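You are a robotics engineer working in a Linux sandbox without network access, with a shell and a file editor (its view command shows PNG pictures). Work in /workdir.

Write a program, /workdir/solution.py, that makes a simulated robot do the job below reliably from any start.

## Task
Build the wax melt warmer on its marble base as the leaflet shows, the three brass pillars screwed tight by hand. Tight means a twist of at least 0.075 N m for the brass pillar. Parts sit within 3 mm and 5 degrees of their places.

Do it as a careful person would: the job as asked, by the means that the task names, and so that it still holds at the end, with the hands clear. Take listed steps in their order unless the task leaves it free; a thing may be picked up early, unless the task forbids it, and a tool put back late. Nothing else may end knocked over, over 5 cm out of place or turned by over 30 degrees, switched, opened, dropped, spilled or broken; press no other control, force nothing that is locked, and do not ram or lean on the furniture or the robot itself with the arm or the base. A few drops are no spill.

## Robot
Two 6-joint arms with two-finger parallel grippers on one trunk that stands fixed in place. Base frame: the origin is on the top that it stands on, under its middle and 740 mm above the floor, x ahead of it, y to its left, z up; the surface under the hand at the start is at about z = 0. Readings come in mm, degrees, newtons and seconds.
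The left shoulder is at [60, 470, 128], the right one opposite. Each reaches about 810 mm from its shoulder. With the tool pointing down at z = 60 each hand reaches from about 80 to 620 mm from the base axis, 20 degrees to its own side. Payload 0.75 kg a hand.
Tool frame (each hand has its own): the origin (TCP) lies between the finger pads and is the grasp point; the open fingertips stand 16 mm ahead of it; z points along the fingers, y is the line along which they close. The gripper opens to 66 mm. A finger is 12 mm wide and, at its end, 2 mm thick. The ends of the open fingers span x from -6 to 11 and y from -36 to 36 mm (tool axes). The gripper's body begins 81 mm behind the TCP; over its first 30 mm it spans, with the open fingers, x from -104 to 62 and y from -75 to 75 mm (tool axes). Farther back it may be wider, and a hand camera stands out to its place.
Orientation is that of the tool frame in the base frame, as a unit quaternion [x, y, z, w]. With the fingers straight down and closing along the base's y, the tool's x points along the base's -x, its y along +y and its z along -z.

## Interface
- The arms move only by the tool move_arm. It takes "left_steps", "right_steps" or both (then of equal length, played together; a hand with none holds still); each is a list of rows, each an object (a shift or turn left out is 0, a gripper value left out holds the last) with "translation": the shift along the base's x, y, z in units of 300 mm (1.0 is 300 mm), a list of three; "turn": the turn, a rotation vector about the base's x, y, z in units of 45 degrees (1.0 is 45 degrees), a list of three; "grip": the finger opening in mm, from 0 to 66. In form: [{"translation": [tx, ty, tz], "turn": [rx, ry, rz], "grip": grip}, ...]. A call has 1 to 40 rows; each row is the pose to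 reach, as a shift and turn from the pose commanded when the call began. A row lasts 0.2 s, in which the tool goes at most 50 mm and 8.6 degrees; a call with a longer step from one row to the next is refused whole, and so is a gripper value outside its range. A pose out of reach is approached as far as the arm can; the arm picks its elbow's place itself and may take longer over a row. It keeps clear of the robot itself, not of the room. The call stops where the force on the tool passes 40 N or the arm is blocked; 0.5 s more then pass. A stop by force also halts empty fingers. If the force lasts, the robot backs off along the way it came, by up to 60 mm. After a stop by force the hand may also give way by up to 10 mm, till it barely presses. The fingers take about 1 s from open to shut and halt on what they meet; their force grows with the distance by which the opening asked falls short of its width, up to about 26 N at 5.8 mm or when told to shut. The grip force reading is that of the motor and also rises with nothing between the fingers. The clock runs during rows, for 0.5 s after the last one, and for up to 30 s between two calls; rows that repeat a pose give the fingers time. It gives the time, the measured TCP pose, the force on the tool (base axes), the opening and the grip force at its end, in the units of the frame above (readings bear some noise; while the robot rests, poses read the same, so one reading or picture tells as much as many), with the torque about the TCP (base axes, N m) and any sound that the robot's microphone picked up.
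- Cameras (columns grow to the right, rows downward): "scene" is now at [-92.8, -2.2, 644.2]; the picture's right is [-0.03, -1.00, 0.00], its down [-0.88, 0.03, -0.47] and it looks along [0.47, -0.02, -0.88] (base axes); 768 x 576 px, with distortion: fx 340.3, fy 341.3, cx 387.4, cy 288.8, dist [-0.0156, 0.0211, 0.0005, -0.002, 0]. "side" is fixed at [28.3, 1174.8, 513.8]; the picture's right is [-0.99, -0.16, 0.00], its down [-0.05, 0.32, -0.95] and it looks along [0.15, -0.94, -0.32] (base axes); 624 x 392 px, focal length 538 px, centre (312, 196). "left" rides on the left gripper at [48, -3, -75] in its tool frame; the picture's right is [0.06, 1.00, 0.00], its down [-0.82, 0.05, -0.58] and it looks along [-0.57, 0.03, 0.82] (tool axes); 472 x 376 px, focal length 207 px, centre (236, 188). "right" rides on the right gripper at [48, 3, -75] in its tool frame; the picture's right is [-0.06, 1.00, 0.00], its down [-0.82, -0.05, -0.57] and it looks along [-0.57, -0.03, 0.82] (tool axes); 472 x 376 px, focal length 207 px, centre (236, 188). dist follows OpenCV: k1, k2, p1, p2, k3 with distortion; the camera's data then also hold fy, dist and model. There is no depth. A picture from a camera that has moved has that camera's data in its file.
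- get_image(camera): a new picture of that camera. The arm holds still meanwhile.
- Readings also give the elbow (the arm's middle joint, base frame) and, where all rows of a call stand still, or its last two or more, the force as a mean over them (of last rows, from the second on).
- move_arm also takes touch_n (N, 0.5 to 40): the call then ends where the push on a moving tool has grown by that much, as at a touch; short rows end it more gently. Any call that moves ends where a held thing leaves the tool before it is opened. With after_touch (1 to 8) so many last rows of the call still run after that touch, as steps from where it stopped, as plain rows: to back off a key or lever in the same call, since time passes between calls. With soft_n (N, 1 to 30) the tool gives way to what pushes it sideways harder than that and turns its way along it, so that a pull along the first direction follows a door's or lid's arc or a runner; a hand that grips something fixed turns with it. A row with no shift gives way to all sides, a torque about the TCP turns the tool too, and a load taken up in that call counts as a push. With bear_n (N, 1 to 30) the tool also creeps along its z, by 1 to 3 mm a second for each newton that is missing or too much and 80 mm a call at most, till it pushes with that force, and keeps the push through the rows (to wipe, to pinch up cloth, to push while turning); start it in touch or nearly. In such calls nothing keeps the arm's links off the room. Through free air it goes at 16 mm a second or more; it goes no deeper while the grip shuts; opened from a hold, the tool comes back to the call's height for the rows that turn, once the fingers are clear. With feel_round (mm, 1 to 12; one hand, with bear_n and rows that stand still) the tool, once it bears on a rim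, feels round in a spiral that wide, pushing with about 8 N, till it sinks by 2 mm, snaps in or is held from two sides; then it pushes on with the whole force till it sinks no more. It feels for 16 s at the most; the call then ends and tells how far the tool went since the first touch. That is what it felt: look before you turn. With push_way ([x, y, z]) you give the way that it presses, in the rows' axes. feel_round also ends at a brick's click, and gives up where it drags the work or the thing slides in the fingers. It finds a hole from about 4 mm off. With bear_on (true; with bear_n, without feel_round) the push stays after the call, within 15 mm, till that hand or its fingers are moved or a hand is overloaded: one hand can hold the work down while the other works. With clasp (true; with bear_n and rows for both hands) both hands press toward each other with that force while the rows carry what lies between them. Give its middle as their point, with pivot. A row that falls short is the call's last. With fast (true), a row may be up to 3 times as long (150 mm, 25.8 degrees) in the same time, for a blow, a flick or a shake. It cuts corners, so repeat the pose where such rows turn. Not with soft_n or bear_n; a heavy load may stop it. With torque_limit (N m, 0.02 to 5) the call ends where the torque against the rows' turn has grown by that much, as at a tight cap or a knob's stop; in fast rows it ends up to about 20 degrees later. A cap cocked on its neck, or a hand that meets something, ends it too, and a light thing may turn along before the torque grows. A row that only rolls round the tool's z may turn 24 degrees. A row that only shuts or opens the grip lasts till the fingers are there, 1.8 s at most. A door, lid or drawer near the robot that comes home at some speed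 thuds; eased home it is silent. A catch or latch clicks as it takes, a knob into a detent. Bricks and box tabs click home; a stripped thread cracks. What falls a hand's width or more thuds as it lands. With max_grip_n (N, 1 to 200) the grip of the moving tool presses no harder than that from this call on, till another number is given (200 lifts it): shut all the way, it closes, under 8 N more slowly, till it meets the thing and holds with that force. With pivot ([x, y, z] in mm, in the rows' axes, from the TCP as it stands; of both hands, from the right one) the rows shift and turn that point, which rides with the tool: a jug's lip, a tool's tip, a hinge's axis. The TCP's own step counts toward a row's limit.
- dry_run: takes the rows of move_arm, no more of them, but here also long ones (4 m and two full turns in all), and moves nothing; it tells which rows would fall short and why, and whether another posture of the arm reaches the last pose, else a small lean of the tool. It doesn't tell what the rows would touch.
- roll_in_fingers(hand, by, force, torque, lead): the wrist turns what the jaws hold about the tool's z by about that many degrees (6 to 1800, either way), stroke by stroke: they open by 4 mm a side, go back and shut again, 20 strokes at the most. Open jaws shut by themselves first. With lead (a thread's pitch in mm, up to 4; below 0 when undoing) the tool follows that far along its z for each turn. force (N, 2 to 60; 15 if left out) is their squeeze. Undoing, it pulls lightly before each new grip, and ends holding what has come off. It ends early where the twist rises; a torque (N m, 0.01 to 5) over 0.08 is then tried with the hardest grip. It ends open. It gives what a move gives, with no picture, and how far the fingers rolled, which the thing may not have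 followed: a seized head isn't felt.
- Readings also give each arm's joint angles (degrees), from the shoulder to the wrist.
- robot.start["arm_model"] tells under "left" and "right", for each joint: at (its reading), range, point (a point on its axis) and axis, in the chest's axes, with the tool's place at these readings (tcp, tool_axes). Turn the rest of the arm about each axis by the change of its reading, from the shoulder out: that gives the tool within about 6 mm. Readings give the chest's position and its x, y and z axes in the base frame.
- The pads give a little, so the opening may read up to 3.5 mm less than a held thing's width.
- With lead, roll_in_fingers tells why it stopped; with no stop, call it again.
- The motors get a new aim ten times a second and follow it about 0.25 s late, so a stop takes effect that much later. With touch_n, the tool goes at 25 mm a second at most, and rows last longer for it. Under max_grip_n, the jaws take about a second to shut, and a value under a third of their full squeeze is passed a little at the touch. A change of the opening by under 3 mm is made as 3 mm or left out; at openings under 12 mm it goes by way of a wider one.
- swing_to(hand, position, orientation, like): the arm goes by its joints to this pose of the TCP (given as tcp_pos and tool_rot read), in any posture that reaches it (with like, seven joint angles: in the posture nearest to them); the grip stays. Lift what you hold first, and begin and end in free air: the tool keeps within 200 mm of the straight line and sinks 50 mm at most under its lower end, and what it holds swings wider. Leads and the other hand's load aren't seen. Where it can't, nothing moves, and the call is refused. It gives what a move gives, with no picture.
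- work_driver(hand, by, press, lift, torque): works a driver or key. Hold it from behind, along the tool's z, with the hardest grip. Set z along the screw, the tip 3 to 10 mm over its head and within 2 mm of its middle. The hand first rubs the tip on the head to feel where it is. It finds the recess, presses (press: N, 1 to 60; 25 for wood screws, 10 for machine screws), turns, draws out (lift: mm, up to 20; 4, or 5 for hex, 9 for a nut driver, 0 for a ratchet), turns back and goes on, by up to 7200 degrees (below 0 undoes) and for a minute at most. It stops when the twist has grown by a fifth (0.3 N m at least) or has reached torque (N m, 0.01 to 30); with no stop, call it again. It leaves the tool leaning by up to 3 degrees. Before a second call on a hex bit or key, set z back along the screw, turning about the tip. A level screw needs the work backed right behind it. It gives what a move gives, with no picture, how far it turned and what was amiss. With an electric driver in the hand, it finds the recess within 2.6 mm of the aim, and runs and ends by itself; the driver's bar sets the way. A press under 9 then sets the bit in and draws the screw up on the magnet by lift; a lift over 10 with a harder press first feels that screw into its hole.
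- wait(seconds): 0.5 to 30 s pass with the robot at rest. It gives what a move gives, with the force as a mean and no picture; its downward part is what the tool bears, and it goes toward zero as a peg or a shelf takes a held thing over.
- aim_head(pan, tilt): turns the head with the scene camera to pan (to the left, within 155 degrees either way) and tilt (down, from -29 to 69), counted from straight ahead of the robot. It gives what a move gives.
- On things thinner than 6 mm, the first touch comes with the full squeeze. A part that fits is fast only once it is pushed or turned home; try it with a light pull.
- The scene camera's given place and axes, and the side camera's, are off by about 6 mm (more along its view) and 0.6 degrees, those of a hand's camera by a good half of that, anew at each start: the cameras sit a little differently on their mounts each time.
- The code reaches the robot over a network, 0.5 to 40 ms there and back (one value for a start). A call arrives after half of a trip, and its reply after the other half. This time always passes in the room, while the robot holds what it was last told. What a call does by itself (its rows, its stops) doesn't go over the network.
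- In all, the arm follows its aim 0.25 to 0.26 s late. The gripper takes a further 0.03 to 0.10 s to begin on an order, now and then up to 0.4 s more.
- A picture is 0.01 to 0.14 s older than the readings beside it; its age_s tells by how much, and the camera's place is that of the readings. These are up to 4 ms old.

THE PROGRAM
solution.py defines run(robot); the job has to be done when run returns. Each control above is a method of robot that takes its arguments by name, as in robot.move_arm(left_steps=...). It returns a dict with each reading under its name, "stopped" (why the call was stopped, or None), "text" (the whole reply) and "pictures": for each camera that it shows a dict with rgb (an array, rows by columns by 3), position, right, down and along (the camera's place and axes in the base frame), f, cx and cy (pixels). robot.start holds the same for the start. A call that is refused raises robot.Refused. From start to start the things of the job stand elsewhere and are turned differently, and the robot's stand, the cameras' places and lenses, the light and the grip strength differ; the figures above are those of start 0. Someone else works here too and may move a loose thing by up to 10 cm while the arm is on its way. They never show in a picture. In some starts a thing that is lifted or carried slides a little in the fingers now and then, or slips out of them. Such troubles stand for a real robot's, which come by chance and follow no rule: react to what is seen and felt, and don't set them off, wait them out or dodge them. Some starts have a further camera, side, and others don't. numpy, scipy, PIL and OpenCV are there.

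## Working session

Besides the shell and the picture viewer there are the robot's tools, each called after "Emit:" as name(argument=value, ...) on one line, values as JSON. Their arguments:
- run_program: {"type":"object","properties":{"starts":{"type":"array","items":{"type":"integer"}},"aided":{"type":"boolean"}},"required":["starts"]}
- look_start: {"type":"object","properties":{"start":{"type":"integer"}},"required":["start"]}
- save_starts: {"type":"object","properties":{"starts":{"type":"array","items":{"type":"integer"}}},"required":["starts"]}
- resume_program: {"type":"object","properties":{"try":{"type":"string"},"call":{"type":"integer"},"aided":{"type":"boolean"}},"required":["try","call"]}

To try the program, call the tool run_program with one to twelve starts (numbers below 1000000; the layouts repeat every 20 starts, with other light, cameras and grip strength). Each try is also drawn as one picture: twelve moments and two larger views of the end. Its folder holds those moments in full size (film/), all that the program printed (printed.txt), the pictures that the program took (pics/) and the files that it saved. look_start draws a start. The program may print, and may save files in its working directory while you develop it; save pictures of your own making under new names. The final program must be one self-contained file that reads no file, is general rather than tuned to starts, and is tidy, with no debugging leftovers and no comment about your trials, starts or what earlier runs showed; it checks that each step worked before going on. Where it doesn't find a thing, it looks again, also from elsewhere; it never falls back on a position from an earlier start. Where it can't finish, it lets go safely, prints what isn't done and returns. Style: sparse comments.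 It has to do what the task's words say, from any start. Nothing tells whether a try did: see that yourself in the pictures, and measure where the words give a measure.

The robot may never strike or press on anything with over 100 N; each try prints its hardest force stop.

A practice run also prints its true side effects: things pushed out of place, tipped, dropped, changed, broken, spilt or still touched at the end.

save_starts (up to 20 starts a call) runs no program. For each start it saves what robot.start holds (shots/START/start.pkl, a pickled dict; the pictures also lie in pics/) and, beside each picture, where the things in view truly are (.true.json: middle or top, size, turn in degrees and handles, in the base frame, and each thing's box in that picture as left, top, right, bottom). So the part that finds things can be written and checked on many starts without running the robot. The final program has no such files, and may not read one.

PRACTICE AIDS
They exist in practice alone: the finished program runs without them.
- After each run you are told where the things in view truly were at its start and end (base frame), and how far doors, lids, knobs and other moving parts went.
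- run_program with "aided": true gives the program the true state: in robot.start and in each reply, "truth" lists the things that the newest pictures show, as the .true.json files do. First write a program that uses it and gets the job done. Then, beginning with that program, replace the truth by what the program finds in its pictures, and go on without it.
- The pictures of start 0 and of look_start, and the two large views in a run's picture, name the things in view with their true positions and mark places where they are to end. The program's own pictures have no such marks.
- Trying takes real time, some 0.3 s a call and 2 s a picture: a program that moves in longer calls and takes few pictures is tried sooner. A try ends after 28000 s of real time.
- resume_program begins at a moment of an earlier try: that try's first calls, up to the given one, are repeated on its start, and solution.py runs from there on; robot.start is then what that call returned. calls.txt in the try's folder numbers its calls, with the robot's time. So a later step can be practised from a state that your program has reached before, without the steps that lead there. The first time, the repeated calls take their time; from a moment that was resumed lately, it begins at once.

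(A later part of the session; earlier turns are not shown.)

View /workdir/v/a.png

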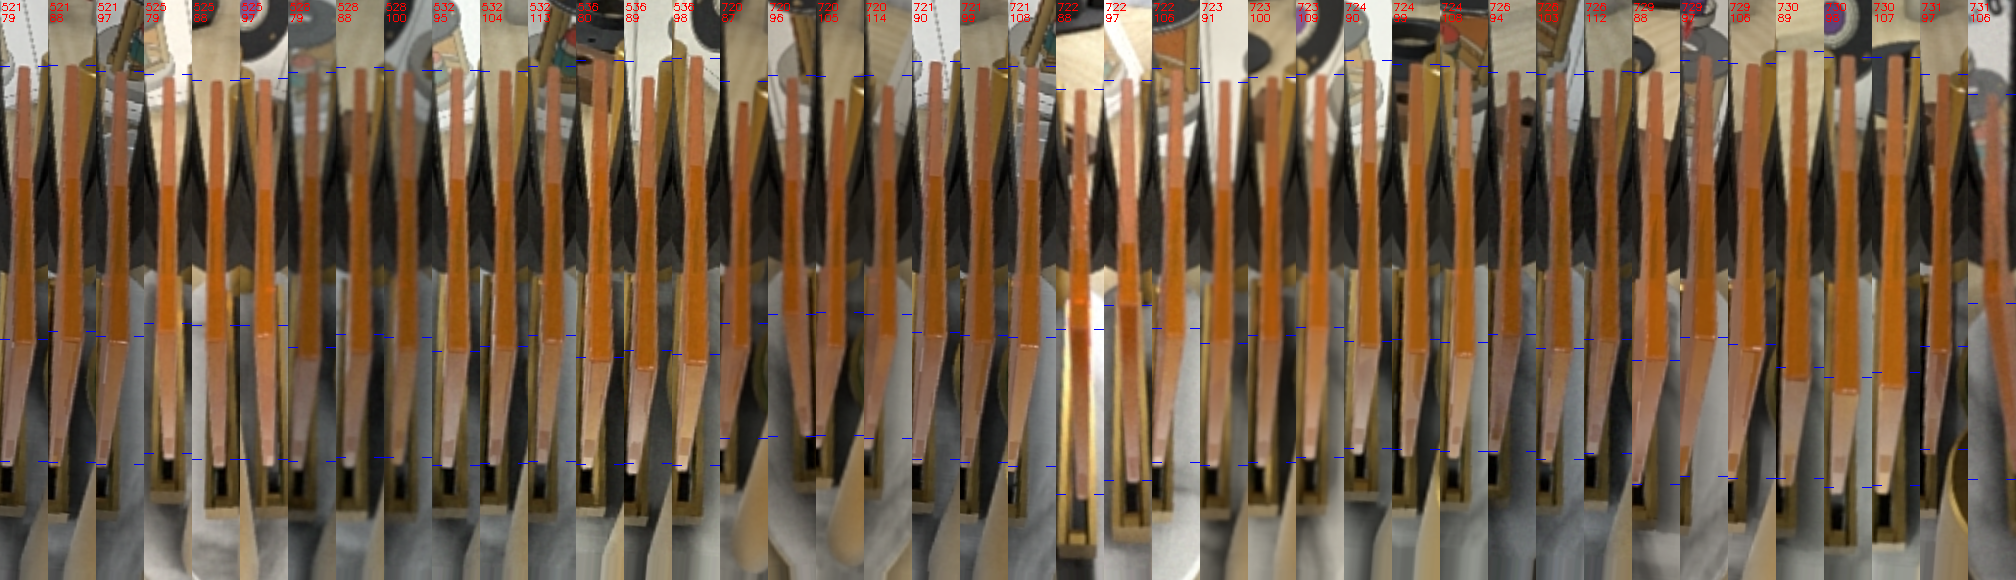

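```bash
cd /workdir && ls && wc -l src/*.py && cat src/a_kin.py src/b_vision.py
```

```text
base_fit.pkl
build.sh
core.py
dbg.py
dev.py
e1.py
e2.py
e3.py
e4.py
e5.py
e6.py
e7.py
e8.py
e9.py
ed.py
geo.py
geo_base.py
geo_fing.py
kinfit.py
log.txt
mont.py
old
pics
runs
shots
solution.py
src
src_v1
start0
t1.py
t10.py
t11.py
t12.py
t13.py
t14.py
t15.py
t16.py
t17.py
t18.py
t19.py
t2.py
t20.py
t21.py
t22.py
t23.py
t24.py
t25.py
t26.py
t27.py
t28.py
t29.py
t3.py
t30.py
t31.py
t32.py
t33.py
t34.py
t35.py
t36.py
t37.py
t38.py
t39.py
t4.py
t40.py
t41.py
t42.py
t43.py
t44.py
t45.py
t5.py
t6.py
t7.py
t8.py
t9.py
trk.py
v
v1.py
  106 src/a_kin.py
  204 src/b_vision.py
  100 src/c_models.py
  214 src/d_arm.py
   66 src/e_scene.py
  633 src/f_job.py
 1323 total
import copy
from contextlib import suppress

import cv2
import numpy as np
from scipy.ndimage import map_coordinates
from scipy.optimize import least_squares
from scipy.spatial import ConvexHull
from scipy.spatial.transform import Rotation

# Lengths are in mm, angles in degrees, poses are 4x4 matrices in the robot's base frame.

UP = np.array([0.0, 0.0, 1.0])
DOWN = np.diag([-1.0, 1.0, -1.0])
UPPER, FORE, HAND, CRANK = 305.85, 300.0, 199.7, 11.23
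REACH, INWARD = 599.0, 75.0
norm = np.linalg.norm


def rot(v):
    return cv2.Rodrigues(np.radians(np.array(v, float)))[0]


def rotvec(R):
    v = np.array([R[2, 1] - R[1, 2], R[0, 2] - R[2, 0], R[1, 0] - R[0, 1]]) / 2
    if np.trace(R) < -0.9:
        return Rotation.from_matrix(R).as_rotvec(degrees=True)
    return v * heading([(np.trace(R) - 1) / 2, norm(v)]) / max(norm(v), 1e-15)


def rz(a):
    return rot([0, 0, a])


def ry(a):
    return rot([0, a, 0])


def pose(R, p):
    T = np.eye(4)
    T[:3, :3], T[:3, 3] = R, p
    return T


def flat(x, y, z=0.0, yaw=0.0):
    return pose(rz(yaw), [x, y, z])


def inv(T):
    return pose(T[:3, :3].T, -T[:3, :3].T @ T[:3, 3])


def apply(T, P):
    return np.asarray(P, float) @ T[:3, :3].T + T[:3, 3]


def gap(A, B):
    """Shift and turn, in base axes, that take pose A to pose B."""
    return np.r_[B[:3, 3] - A[:3, 3], rotvec(B[:3, :3] @ A[:3, :3].T)]


def nudge(T, d):
    return pose(rot(d[3:6]) @ T[:3, :3], T[:3, 3] + d[:3])


def raised(T, dz):
    return flat(0, 0, dz) @ T


def wrap(a, period=360.0):
    return (a + period / 2) % period - period / 2


def heading(v):
    return np.degrees(np.arctan2(v[1], v[0]))


def lean(T):
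    return np.degrees(np.arccos(min(1.0, abs(T[2, 2]))))


def fk(shoulder, q):
    A = rz(q[0])
    p = shoulder + A @ ry(q[1] + CRANK)[:, 2] * UPPER
    A = A @ ry(q[1] + q[2])
    p = p + A[:, 2] * FORE
    A = A @ rz(q[3]) @ ry(q[4]) @ rz(q[5])
    return pose(A, p + A[:, 2] * HAND)


def stretch(shoulder, T):
    return norm(T[:3, 3] - T[:3, 2] * HAND - shoulder)


def ik(shoulder, T):
    w = T[:3, 3] - T[:3, 2] * HAND - shoulder
    bend = np.arccos(np.clip((w @ w - UPPER ** 2 - FORE ** 2) / (2 * UPPER * FORE), -1, 0.98))
    lift = heading([UPPER + FORE * np.cos(bend), FORE * np.sin(bend)])
    q0, q1, q2 = heading(w), heading([w[2], norm(w[:2])]) - lift - CRANK, np.degrees(bend) + CRANK
    W = (rz(q0) @ ry(q1 + q2)).T @ T[:3, :3]
    return np.array([q0, q1, q2, heading(W[:, 2]), heading([W[2, 2], norm(W[:2, 2])]), heading([-W[2, 0], W[2, 1]])])


def jacobian(shoulder, q):
    T = fk(shoulder, q)
    return np.array([gap(T, fk(shoulder, q + d)) for d in np.eye(6) * 0.02]).T / 0.02


# ---- Vision: outlines of known shapes are fitted to colour edges ----

# Weights of red, green and blue (each over the brightness) and of the log brightness.
TINTS = dict(brass=(0, 1, -1, 0), marble=(0, -1, 1, 0), teal=(-1, 1.3, -0.3, 0), red=(1, -1, 0, 0),
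             purple=(0.3, -1, 0.7, 0), amber=(1, -1.6, 0.6, 0.1), wood=(1, -1, 0, -0.4),
             black=(0, 0, 0, -0.6), white=(-0.5, -0.7, 1.2, 0), china=(-0.5, -0.7, 1.2, 0.3))


class View:
    def __init__(self, picture, T=None):
        self.rgb = np.asarray(picture["rgb"])
        self.f = np.array([picture["f"], picture.get("fy", picture["f"])])
        self.c = np.array([picture["cx"], picture["cy"]]) - 0.5
        if picture.get("dist") is not None:
            K = np.array([[self.f[0], 0, self.c[0]], [0, self.f[1], self.c[1]], [0, 0, 1]])
            self.rgb = cv2.undistort(self.rgb, K, np.array(picture["dist"], float))
        axes = np.array([picture["right"], picture["down"], picture["along"]]).T
        self.T = pose(rot(rotvec(axes)), picture["position"]) if T is None else T
        self.solids = []
        self.maps = {}

    def tint(self, name, blur=0.0):
        """How much each pixel has of a tint. The tint "hole" is its difference from what lies around it."""
        if (name, blur) not in self.maps:
            x = cv2.GaussianBlur(self.rgb.astype(np.float32), (0, 0), 0.6)
            if blur:
                m = cv2.GaussianBlur(self.tint(name), (0, 0), blur)
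            elif name == "hole":
                d = np.log((x + 12) / (cv2.medianBlur(self.rgb, 31) + np.float32(12)))
                m = np.minimum(np.hypot(d.mean(2), 2 * (d[..., 0] - d[..., 2])), 0.35)
            else:
                y = x.mean(2) + 12
                m = x @ np.float32(TINTS[name][:3]) / y + np.log(y) * TINTS[name][3]
            self.maps[name, blur] = m
        return self.maps[name, blur]

    def relief(self, P):
        """How sharply the brightness changes at these points."""
        logs = np.log(cv2.GaussianBlur(self.rgb.astype(np.float32), (0, 0), 0.8).mean(2) + 12)
        return sample(np.hypot(*np.gradient(logs)) ** 0.5, self.pixels(P))

    def pixels(self, P):
        C = apply(inv(self.T), P)
        return C[..., :2] / np.maximum(C[..., 2:], 1) * self.f + self.c

    def framed(self, uv):
        return ((uv > 3) & (uv < np.array(self.rgb.shape[1::-1]) - 4)).all(-1)

    def hidden(self, P, solids, tint=None):
        """Which points lie behind one of these (piece, pose) pairs, or before one of this tint."""
        out = np.zeros(len(P), bool)
        clear = 1 - 2.5 / norm(P - self.T[:3, 3], axis=1)
        for piece, T in solids:
            W = inv(T)
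            eye = apply(W, self.T[:3, 3])
            rate = (apply(W, P) - eye) @ piece.planes[:, :3].T
            t = (piece.halo - piece.planes @ np.r_[eye, 1]) / np.where(rate == 0, 1e-9, rate)
            enter = np.where(rate < 0, t, 0).max(1)
            out |= enter < np.minimum(np.where(rate >= 0, t, 9).min(1), 9 if tint and piece.tint == tint else clear)
        return out


class Piece:
    """The convex hull of some points. Its outline counts in a range of heights, and where it lies within another's."""

    def __init__(self, points, tint=None, sign=1, solid=True, heights=(-1e9, 1e9), within=None, halo=0.5):
        self.P, self.tint, self.sign, self.within, self.halo = points, tint, sign, within, halo
        self.heights = np.array(heights)
        self.planes = np.unique(ConvexHull(points).equations.round(4), axis=0) if solid else None

    def at(self, T):
        piece = copy.copy(self)
        piece.P, piece.heights = apply(T, self.P), self.heights + T[2, 3]
        piece.within = None if self.within is None else apply(T, self.within)
        piece.planes = None if self.planes is None else self.planes @ inv(T)
        return piece


def lathe(*profile, at=(0, 0), n=48):
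    a = np.arange(n) * 2 * np.pi / n
    unit = np.c_[np.cos(a), np.sin(a)] * (1 + (np.pi / n) ** 2 / 3)
    return np.vstack([np.c_[unit * r + at, np.full(n, z)] for r, z in profile])


def box(xs, ys, zs):
    return np.array([[x, y, z] for x in xs for y in ys for z in zs], float)


def solids(model, T):
    return [(piece, T) for piece in model if piece.planes is not None]


def sample(image, uv):
    return map_coordinates(image, [uv[..., 1].ravel(), uv[..., 0].ravel()], order=1, mode="nearest").reshape(uv.shape[:-1])


def silhouette(view, P):
    uv = view.pixels(P)
    k = cv2.convexHull(uv.astype(np.float32), returnPoints=False)[:, 0]
    side = np.roll(uv[k], -1, 0) - uv[k]
    length = norm(side, axis=1) + 1e-9
    return k, uv[k], length, side[:, ::-1] * [1, -1] / length[:, None]


def outline(view, model, T, spacing=3.0, masked=True):
    """For each piece: points of its visible outline (in the thing's frame) and their normals in the picture."""
    out = []
    for piece in model:
        if not piece.tint:
            continue
        world = apply(T, piece.P)
        k, _, length, normal = silhouette(view, world)
        ends = np.r_[0, np.cumsum(length)]
        along = np.arange(spacing / 2, ends[-1], max(spacing, ends[-1] / 800))
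        i = np.searchsorted(ends, along) - 1
        depth = np.maximum(apply(inv(view.T), world[k])[:, 2], 1)
        a = (along - ends[i]) / length[i]
        a = (a * depth[i] / (a * depth[i] + (1 - a) * np.roll(depth, -1)[i]))[:, None]
        P = piece.P[k[i]] * (1 - a) + piece.P[np.roll(k, -1)[i]] * a
        world = apply(T, P)
        uv = view.pixels(world)
        ok = (P[:, 2] > piece.heights[0]) & (P[:, 2] < piece.heights[1])
        others = [s for s in solids(model, T) if s[0] is not piece] + (view.solids if masked else [])
        ok[ok] = ~view.hidden(world[ok], others, piece.planes is not None and piece.tint)
        if masked:
            ok &= view.framed(uv)
        if piece.within is not None:
            _, corner, _, out_of = silhouette(view, apply(T, piece.within))
            ok &= (uv @ out_of.T - (corner * out_of).sum(1)).max(1) < 0
        if ok.any():
            out.append((piece, P[ok], normal[i[ok]] * piece.sign))
    return out


def edges(view, tint, uv, normal, reach):
    """Offset along each normal, and strength, of the nearest fall in this tint within each point's reach."""
    t = np.arange(-np.ceil(reach.max()) - 1.5, np.ceil(reach.max()) + 1.6, 0.5)
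    line = uv[:, None] + t[:, None] * normal[:, None]
    across = (normal[:, ::-1] * [1, -1])[:, None]
    profile = sum(sample(view.tint(tint), line + s * across) for s in (-1, 0, 1)) / 3
    fall = profile[:, :-4] - profile[:, 4:]
    before, here, after, t = fall[:, :-2], fall[:, 1:-1], fall[:, 2:], t[3:-3]
    far = abs(t) / reach[:, None]
    peaks = np.where((here >= before) & (here > after) & (far <= 1), np.maximum(here, 0), 0)
    best = np.arange(len(uv)), np.argmax(np.sqrt(peaks) * (1 - 0.5 * far ** 2), 1)
    a, b, c = before[best], here[best], after[best]
    return t[best[1]] + 0.25 * np.clip((a - c) / np.minimum(a - 2 * b + c, -1e-6), -1, 1), peaks[best]


def search(view, model, T, radius, step, yaws=(0,), blur=1.5):
    """The best place for the outline among level shifts and turns of T, and its score."""
    g = np.arange(-round(radius / step), round(radius / step) + 1) * step
    shifts = np.array([[x, y, 0] for x in g for y in g if np.hypot(x, y) <= radius + step / 2])
    best = (-1.0, T)
    for yaw in yaws:
        turned = nudge(T, [0, 0, 0, 0, 0, yaw])
        total, count = np.zeros(len(shifts)), 1
        for piece, P, normal in outline(view, model, turned, 5, masked=False):
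            uv = view.pixels(apply(turned, P) + shifts[:, None])
            m = view.tint(piece.tint, blur)
            fall = sample(m, uv - normal * blur) - sample(m, uv + normal * blur)
            total += (np.maximum(fall / (abs(fall) + 0.08), -0.4) * view.framed(uv)).sum(1)
            count += len(P)
        i = np.argmax(total)
        if total[i] / count > best[0]:
            best = (total[i] / count, nudge(turned, np.r_[shifts[i], 0, 0, 0]))
    return best


def fit(view, model, T, sigma, reaches=(6, 4, 3, 2, 2), frame=None):
    """Refine a pose whose doubt in a frame is sigma. Gives it, the share of the outline that matches, and the count."""
    x, prior = np.zeros(7), np.diag(np.r_[sigma, 0.3] ** -2.0)
    frame = T if frame is None else frame
    local = inv(frame) @ T

    def moved(x):
        return frame @ pose(rot(x[3:6]), x[:3]) @ local

    for widest in reaches:
        parts = outline(view, model, moved(x))
        if not parts:
            return T, 0.0, 0
        P, normal = (np.concatenate([part[i] for part in parts]) for i in (1, 2))
        tints = np.concatenate([[piece.tint] * len(points) for piece, points, _ in parts])

        def across(x):
            return (view.pixels(apply(moved(x), P)) * normal).sum(1) + x[6]

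        J = np.array([across(x + d) - across(x) for d in np.eye(7) * 0.02]).T / 0.02
        doubt = norm(J[:, :6] * sigma, axis=1)
        reach = np.maximum(2, widest * doubt / doubt.max())
        uv, offset, strength = view.pixels(apply(moved(x), P)), np.zeros(len(P)), np.zeros(len(P))
        for tint in set(tints):
            k = tints == tint
            offset[k], strength[k] = edges(view, tint, uv[k], normal[k], reach[k])
        target = across(x) - x[6] + offset
        for tolerance in (0.5, 0.35, 0.25):
            miss = across(x) - target
            weight = np.clip(strength / 0.1, 0, 1) * (strength > 0.03) / (1 + (miss / (tolerance * reach)) ** 2) ** 2
            x = x - np.linalg.solve(J.T @ (J * weight[:, None]) + prior, J.T @ (weight * miss) + prior @ x)
    good = (strength > 0.03) & (abs(across(x) - target) < 1.2)
    return moved(x), good.mean(), good.sum()
```

```bash
cd /workdir && cat src/c_models.py src/d_arm.py
```

```text
# ---- The things, each with its origin in the middle of its underside ----

DECK, SLOT_R, STUD_R = 18.0, 39.0, 56.0
THIRDS = (0, 120, 240)
HOLES, SLOTS = ([flat(0, y, z) for y in (-50, 0, 50)] for z in (6, 10))
STUDS = [flat(0, 0, 0, a) @ flat(STUD_R, 0, DECK + 3) for a in THIRDS]
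CHANNELS = [flat(0, 0, 0, a + 60) @ flat(SLOT_R, 0, DECK, 90) for a in THIRDS]
STUD_DEPTH, CHANNEL_DEPTH, HOLE_DEPTH, SLOT_DEPTH = 7.0, 12.0, 16.0, 14.0
SCREW_GRIP = 59.0


def rim(r, z, tint, sign=1, at=(0, 0), n=48):
    return Piece(lathe((r, z), at=at, n=n), tint, sign, solid=False)


def sector(r0, r1, z0, z1, angle):
    return np.array([rz(angle + a) @ [r, 0, z] for a in (-15, 15) for r in (r0, r1 / np.cos(np.radians(15))) for z in (z0, z1)])


BASE = ([Piece(box((SLOT_R - 4.5, SLOT_R + 4.5), (-37, 37), (DECK, 30)) @ rz(a + 60).T, "brass") for a in THIRDS]
        + [Piece(lathe((26.75, DECK), (26.75, 23.2)), "brass", halo=-1.5),
           Piece(lathe((70, 0), (70, DECK - 1.3), (68.7, DECK)), "marble", halo=-1.5),
           Piece(lathe((24.6, 23.2)), "brass", -1, False, within=lathe((23.6, DECK)))])
HOLDER = [rim(22.5, 26, "teal"), Piece(lathe((23, 0), (23, 25.5)), halo=0.2)]
LIGHT = [rim(17.9, 16, "red"), Piece(lathe((19, 0), (19, 16)), halo=0.2)]
PILLAR = [Piece(lathe((6.5, 0), (6.5, 95), n=24), "brass", halo=1.0), Piece(lathe((3, 95), (3, 101), (1, 105), n=8))]
CROWN = lathe(*[(r, z) for z in range(86, 105) for r in (1, 2.5, 4, 5.5) if r < 3 or z < 96], n=10)
PANE = [Piece(box((-33.7, 33.7), (-1.5, 1.5), (0, 76)), "amber")]
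LEANING_PANE = [Piece(PANE[0].P, halo=2.0)]
PIN_HOLES = [rim(3.9, 5.8, "hole", 1, rz(a)[:2, 0] * STUD_R, 16) for a in THIRDS]
SECTORS = [Piece(sector(25.5, r, 0, z, a), halo=0) for r, z in ((67, 5), (27, 16.5)) for a in range(0, 360, 30)]
PLATE = [Piece(lathe((67.3, 0), (67.3, 5)), "black", solid=False), rim(24.85, 16.5, "white", -1)] + PIN_HOLES + SECTORS
DISH = [rim(30, 22.4, "china"), Piece(lathe((24, 0), (30, 6.5), (30, 22)), halo=-0.5)]
WAX = [Piece(lathe((15.5, 0), (16.6, 17.6), (9, 20)), "purple")]
BLOCK = [Piece(box((-20.7, 20.7), (-74.8, 74.8), (0, 22)), "wood", halo=-1)]
STAND = ([Piece(box((-45, 45), (-75, 75), (0, 10)), "wood", halo=-1)]
         + [Piece(box((-40, 40), (-6, 6), (0, SLOT_DEPTH)), halo=0).at(slot) for slot in SLOTS])
LEAFLET = [Piece(np.array([[x, y, z] for y in (-210, 210) for x, z in ((0, 0), (193, 265), (196, 263), (4, 0))]),
                 "white", heights=(-1, 70))]
FINGER = np.array([[17.09, 21.69, -31.04], [7.7, 0.66, 15.85], [-1.62, -0.07, 13.88], [-22.1, 5.66, -42.42],
                   [19, 45, -50], [19, 45, -66], [-30, 8, -66], [-30, 45, -66]])
ROBOT = ([Piece(lathe((105, 0), (105, 20), at=(60, y), n=12)) for y in (-470, 470)]
         + [Piece(lathe((70, 0), (70, 150), at=(60, y), n=12)) for y in (-470, 470)]
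         + [Piece(np.vstack([lathe((50, 0), (50, 80), n=12), lathe((25, 640), at=(-150, 0), n=12)]))])


def fingers(opening):
    return [Piece((FINGER + [0, opening / 2, 0]) * [1, side, 1], halo=1.0) for side in (1, -1)]


def finger_edges(opening):
    return [Piece(piece.P[:4], "black", solid=False, heights=(-25, 20)) for piece in fingers(opening)]


def hand_balls(opening):
    """Balls (x, y, z, radius) that cover the hand, in the tool frame."""
    finger = [(2, 2, 11, 5), (2, 5, 0, 8), (7, 11, -20, 9), (-9, 9, -20, 9), (10, 20, -45, 12), (-14, 18, -45, 12),
              (8, 28, -70, 14), (-14, 28, -70, 14)]
    balls = [(x, side * (y + opening / 2), z, r) for x, y, z, r in finger for side in (1, -1)]
    balls += [(x, y, -98, 18) for x in (-15, 15) for y in (-50, -25, 0, 25, 50)]
    return np.array(balls + [(48, 0, -78, 14), (-88, 10, -110, 19), (-88, -10, -110, 19), (-55, 0, -125, 22),
                             (0, 0, -145, 45), (0, 0, -200, 45)], float)


class Thing:
    """A thing that stands on the table, sits on another thing or is held by an arm."""

    def __init__(self, name, model, colour, size, period=None, width=0.0, grip=0.0, force=200):
        self.name, self.model, self.colour, self.size, self.period = name, model, np.array(colour), size, period
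        self.width, self.grip, self.force = width, grip, force
        self.height = max(piece.P[:, 2].max() for piece in model)
        self.parent, self.local, self.children = None, np.eye(4), []
        self.lost, self.likely, self.not_at = False, [], []
        self.misses, self.turned, self.crown = 0, 0.0, None

    @property
    def T(self):
        return self.parent.T @ self.local if self.parent else self.local

    def put(self, T, parent=None):
        if self.parent:
            self.parent.children.remove(self)
        if parent:
            parent.children.append(self)
        self.parent, self.local = parent, inv(parent.T) @ T if parent else T

    def family(self):
        return [self] + [thing for child in self.children for thing in child.family()]

    def assembly(self):
        return self.model + [piece.at(child.local) for child in self.children
                             for piece in (LEANING_PANE if self.model is BASE and child.model is PANE else child.assembly())]

    def root(self):
        return self.parent.root() if isinstance(self.parent, Thing) else self

    def yaws(self, step):
        return np.arange(0, self.period, step) if self.period else [0]


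# ---- Arms ----

MOUNTS = dict(left=pose(rot([-28.08, -26.47, 83.62]), [47.75, -2.9, -75.21]),
              right=pose(rot([-26.84, -28.56, 90.19]), [48.01, 3.11, -75.19]))


class Trouble(Exception):
    """Something went wrong that may be put right."""


class Failure(Exception):
    """The job cannot go on."""


class Arm:
    """An arm whose joint offsets and camera mount are measured, and whose joint friction is fed forward."""

    def __init__(self, robot, side):
        self.robot, self.side = robot, side
        self.sign = 1 if side == "left" else -1
        self.shoulder = np.array([60.0, 470.0 * self.sign, 128.0])
        self.offset, self.mount, self.finger_mount = np.zeros(6), MOUNTS[side], MOUNTS[side]
        self.width = np.array([0.3, 1.1, 0.72, 0.15, 0.24, 0.25])
        self.bias, self.way = np.zeros(6), np.zeros(6)
        self.children, self.stops = [], []
        self.parked, self.adrift, self.shut = False, True, False
        self.read(robot.start)
        self.command = self.q + self.band(self.q)[0]
        self.find_mount(robot.start["pictures"][side])

    def read(self, reply):
        q = np.array(reply[self.side + "_joint angles"])[[0, 1, 3, 4, 5, 6]]
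        q = q * ([-1, 1, 1, -1, 1, -1] if self.side == "left" else 1)
        J = jacobian(self.shoulder, q)[:3]
        miss = reply[self.side + "_tcp_pos"] - fk(self.shoulder, q)[:3, 3]
        self.q = q + J.T @ np.linalg.solve(J @ J.T + np.eye(3), miss)
        self.opening = reply[self.side + "_opening"]
        self.reply = reply

    @property
    def T(self):
        return fk(self.shoulder, self.q + self.offset)

    def azimuth(self, p):
        return heading(p[:2] - self.shoulder[:2])

    def aim(self, p, yaw=0.0, tilt=0.0):
        """The tool at p, turned by yaw from the arm's own direction and tilted to point away from the shoulder."""
        return pose(rz(self.azimuth(p)) @ ry(-tilt) @ rz(yaw) @ DOWN, p)

    def reaches(self, T, margin=0.0):
        q = ik(self.shoulder, T)
        return (stretch(self.shoulder, T) < REACH - margin and self.inward(q) < INWARD and -95 < q[1] < 66
                and q[2] < 165 and abs(q[3]) < 100 and 10 < q[4] < 121 and abs(q[5]) < 160)

    def inward(self, q):
        return (self.offset[0] - q[0]) * self.sign

    def holds(self, thing):
        return max(0.9, thing.width - 4.5) < self.opening < thing.width + 2.5

    def eased(self, T, pivot=None):
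        """T, tilted about a point as far as it takes to reach it."""
        pivot = T[:3, 3] if pivot is None else pivot
        for _ in range(60):
            q = ik(self.shoulder, T)
            far, across = stretch(self.shoulder, T) > REACH or q[4] > 121, self.inward(q) > INWARD
            if not (far or across):
                break
            R = rot(rz(self.azimuth(pivot)) @ [-self.sign * int(across), -int(far), 0])
            T = pose(R, pivot - R @ pivot) @ T
        return T

    def polar(self, T):
        """Radius, azimuth and height of the tool, then its tilt (two numbers) and roll in the arm's plane."""
        p, a = T[:3, 3], self.azimuth(T[:3, 3])
        R = rz(-a) @ T[:3, :3] @ DOWN
        swing = np.cross(UP, R[:, 2])
        swing *= heading([R[2, 2], norm(swing)]) / max(norm(swing), 1e-12)
        return np.r_[norm(p[:2] - self.shoulder[:2]), a, p[2], swing[:2], heading((rot(-swing) @ R)[:, 0])]

    def between(self, start, goal, shares):
        a, b = self.polar(start), self.polar(goal)
        return [pose(rz(w[1]) @ rot([w[3], w[4], 0]) @ rz(w[5]) @ DOWN, np.r_[self.shoulder[:2], w[2]] + rz(w[1])[:, 0] * w[0])
                for w in a + np.outer(shares, b - a)]

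    def path(self, start, goal, speed):
        length = max(norm(goal[:3, 3] - start[:3, 3]), norm((self.polar(goal) - self.polar(start))[3:]) * 3.5)
        n = int(max(2, np.ceil(length / speed * 7.5), min(6, np.sqrt(length) * 1.3)))
        t = np.arange(1, n + 1) / n
        return self.between(start, goal, t * t * (3 - 2 * t))

    def band(self, q):
        """Middle and half width of each joint's dead band between command and rest."""
        load = np.sin(np.radians(q[1] + CRANK)) + 0.55 * np.sin(np.radians(q[1] + q[2]))
        return self.bias + [0, -1.1 * load, 0, 0, 0, 0], self.width * [1, 0.9 + abs(load), 1, 1, 1, 1] / 2

    def anchor(self):
        """Give an absolute pose, so that the commanded one is known exactly from here on."""
        self.bias, self.adrift = np.zeros(6), False
        self.command = self.q + self.band(self.q)[0]
        T = fk(self.shoulder, self.command)
        with suppress(self.robot.Refused):
            self.read(self.robot.swing_to(hand=self.side, position=list(T[:3, 3]), like=self.reply[self.side + "_joint angles"],
                                          orientation=list(Rotation.from_matrix(T[:3, :3]).as_quat())))

    def send(self, commands, hold=2, grip=None, **options):
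        """Play joint commands as rows. False if they end at the torque limit; any other stop is trouble."""
        chain = [self.command]
        for b in commands:
            a = chain[-1]
            step = gap(fk(self.shoulder, a), fk(self.shoulder, b))
            n = int(max(norm(step[:3]) / 45, norm(step[3:]) / 7.5) if (a[:5] != b[:5]).any() else abs(b[5] - a[5]) / 23) + 1
            chain += [a + (b - a) * (i + 1) / n for i in range(n - 1)] + [b]
        chain += chain[-1:] * hold
        while len(chain) > 1:
            steps = [gap(fk(self.shoulder, chain[0]), fk(self.shoulder, q)) for q in chain[1:41]]
            n = next((i for i, d in enumerate(steps) if norm(d[3:]) > 155), len(steps))
            rows = [dict(translation=list(d[:3] / 300), turn=list(d[3:] / 45)) for d in steps[:n]]
            if grip is not None:
                rows[0]["grip"], self.shut = float(grip), grip == 0
            lead = chain[0] - self.q
            self.read(self.robot.move_arm(**{self.side + "_steps": rows}, **options))
            chain, why = chain[n:], self.reply["stopped"] or "out of reach" * ("out of reach" in self.reply["text"])
            self.command = self.q + lead if why else chain[0]
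            self.adrift |= bool(why)
            if why and "torque grew" in why:
                return False
            if why:
                raise Trouble(why)
        return True

    def move(self, *goals, speed=150, **options):
        return self.follow([T for a, b in zip((self.T, *goals), goals) for T in self.path(a, b, speed)], **options)

    def follow(self, poses, free=True, **options):
        """Go through these poses, each joint led by its dead band; in free air, learn where the bands lie."""
        aim, way, self.parked = self.q.copy(), self.way.copy(), False
        middle, half = self.band(aim)
        slack, run, commands = np.clip(self.command - aim - middle, -half, half), np.zeros(6), []
        for T in poses:
            q = ik(self.shoulder, T) - self.offset
            middle, half = self.band(q)
            go, sense = abs(q - aim) > 0.04, np.sign(q - aim)
            run[go & (sense != way)] = 0
            run[go] += abs(q - aim)[go]
            way[go], aim[go] = sense[go], q[go]
            slack = np.where(go, way * half, slack)
            commands.append(aim + middle + slack)
        self.way = way
        done = self.send(commands, **options)
        if free:
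            middle, half = self.band(self.q)
            lead, slid = self.command - middle - self.q, (run > 0) & (run - (aim - self.q) * way > 0.06)
            miss = lead - np.where(slid, way * half, np.clip(lead, -half, half))
            self.bias = self.bias + miss - 0.55 * np.clip(miss, -0.4, 0.4)
        return done

    def roll(self, angle, step=22.0, **options):
        angles = np.linspace(self.command[5], angle, int(abs(angle - self.command[5]) / step) + 2)[1:]
        return self.send([np.r_[self.command[:5], a] for a in angles], hold=0, **options)

    def relax(self, press, **options):
        """Command the middle of the dead bands, so that shaking leaves the arm where it is; press leans it downward."""
        middle, half = self.band(self.q)
        self.send([self.q + middle + half * [0, press, 0, 0, 0, 0]], **options)

    def settle(self, goal, point, tolerance, tries=5):
        """Correct until a point that rides with the tool is that close, sideways, to where the goal puts it."""
        local = apply(inv(goal), point)
        for attempt in range(tries + 1):
            miss = apply(self.T, local) - point
            if attempt == tries or (norm(miss[:2]) < tolerance and abs(miss[2]) < 2 + tolerance and norm(gap(self.T, goal)[3:]) < 1.5):
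                return attempt
            self.move(goal, speed=40)

    def grip(self, opening, force=200):
        for again in range(6):
            before = self.opening
            self.send([self.command], hold=0, grip=opening, max_grip_n=force)
            if abs(self.opening - opening) < 0.8 or (again and abs(self.opening - before) < 0.4):
                break

    def look(self):
        view = View(self.robot.get_image(camera=self.side)["pictures"][self.side], self.T @ self.mount)
        view.solids = solids(fingers(self.opening), self.T)
        return view

    def find_mount(self, picture):
        """The open fingers in the hand's picture tell where its camera sits."""
        view, model = View(picture, self.mount), finger_edges(self.opening)
        _, T = max((search(view, model, flat(0, 0, z), 8, 1, blur=3) for z in range(-8, 9, 2)), key=lambda r: r[0])
        T, share, _ = fit(view, model, T, [4, 4, 4, 0.4, 0.4, 0.4], (8, 6, 4, 3, 2, 2))
        if share > 0.4:
            self.mount = self.finger_mount = inv(T) @ self.mount


def calibrate(arms, sightings):
    """Fit joint offsets and mounts to (arm, joint angles, base in the camera's frame). Gives the base and the worst miss."""
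    doubt = np.tile([1.2, 1.5, 2, 2.5, 2.5, 2.5, 0.5, 0.5, 0.5, 0.25, 0.25, 0.25], len(arms))

    def misses(x):
        base, own = flat(x[-3], x[-2], 0, x[-1]), dict(zip(arms, x[:-3].reshape(-1, 12)))
        return np.concatenate([gap(base, fk(arm.shoulder, q + own[arm][:6]) @ nudge(arm.finger_mount, own[arm][6:]) @ seen)
                               / [0.5, 0.5, 0.8, 0.4, 0.4, 0.25] for arm, q, seen in sightings] + [x[:-3] / doubt])

    arm, q, seen = sightings[0]
    first = fk(arm.shoulder, q) @ arm.mount @ seen
    x = least_squares(misses, np.r_[0 * doubt, first[:2, 3], heading(first[:, 0])], loss="soft_l1", f_scale=2).x
    for arm, own in zip(arms, x[:-3].reshape(-1, 12)):
        arm.offset, arm.mount = own[:6], nudge(arm.finger_mount, own[6:])
    return flat(x[-3], x[-2], 0, x[-1]), abs(misses(x)).max()
```

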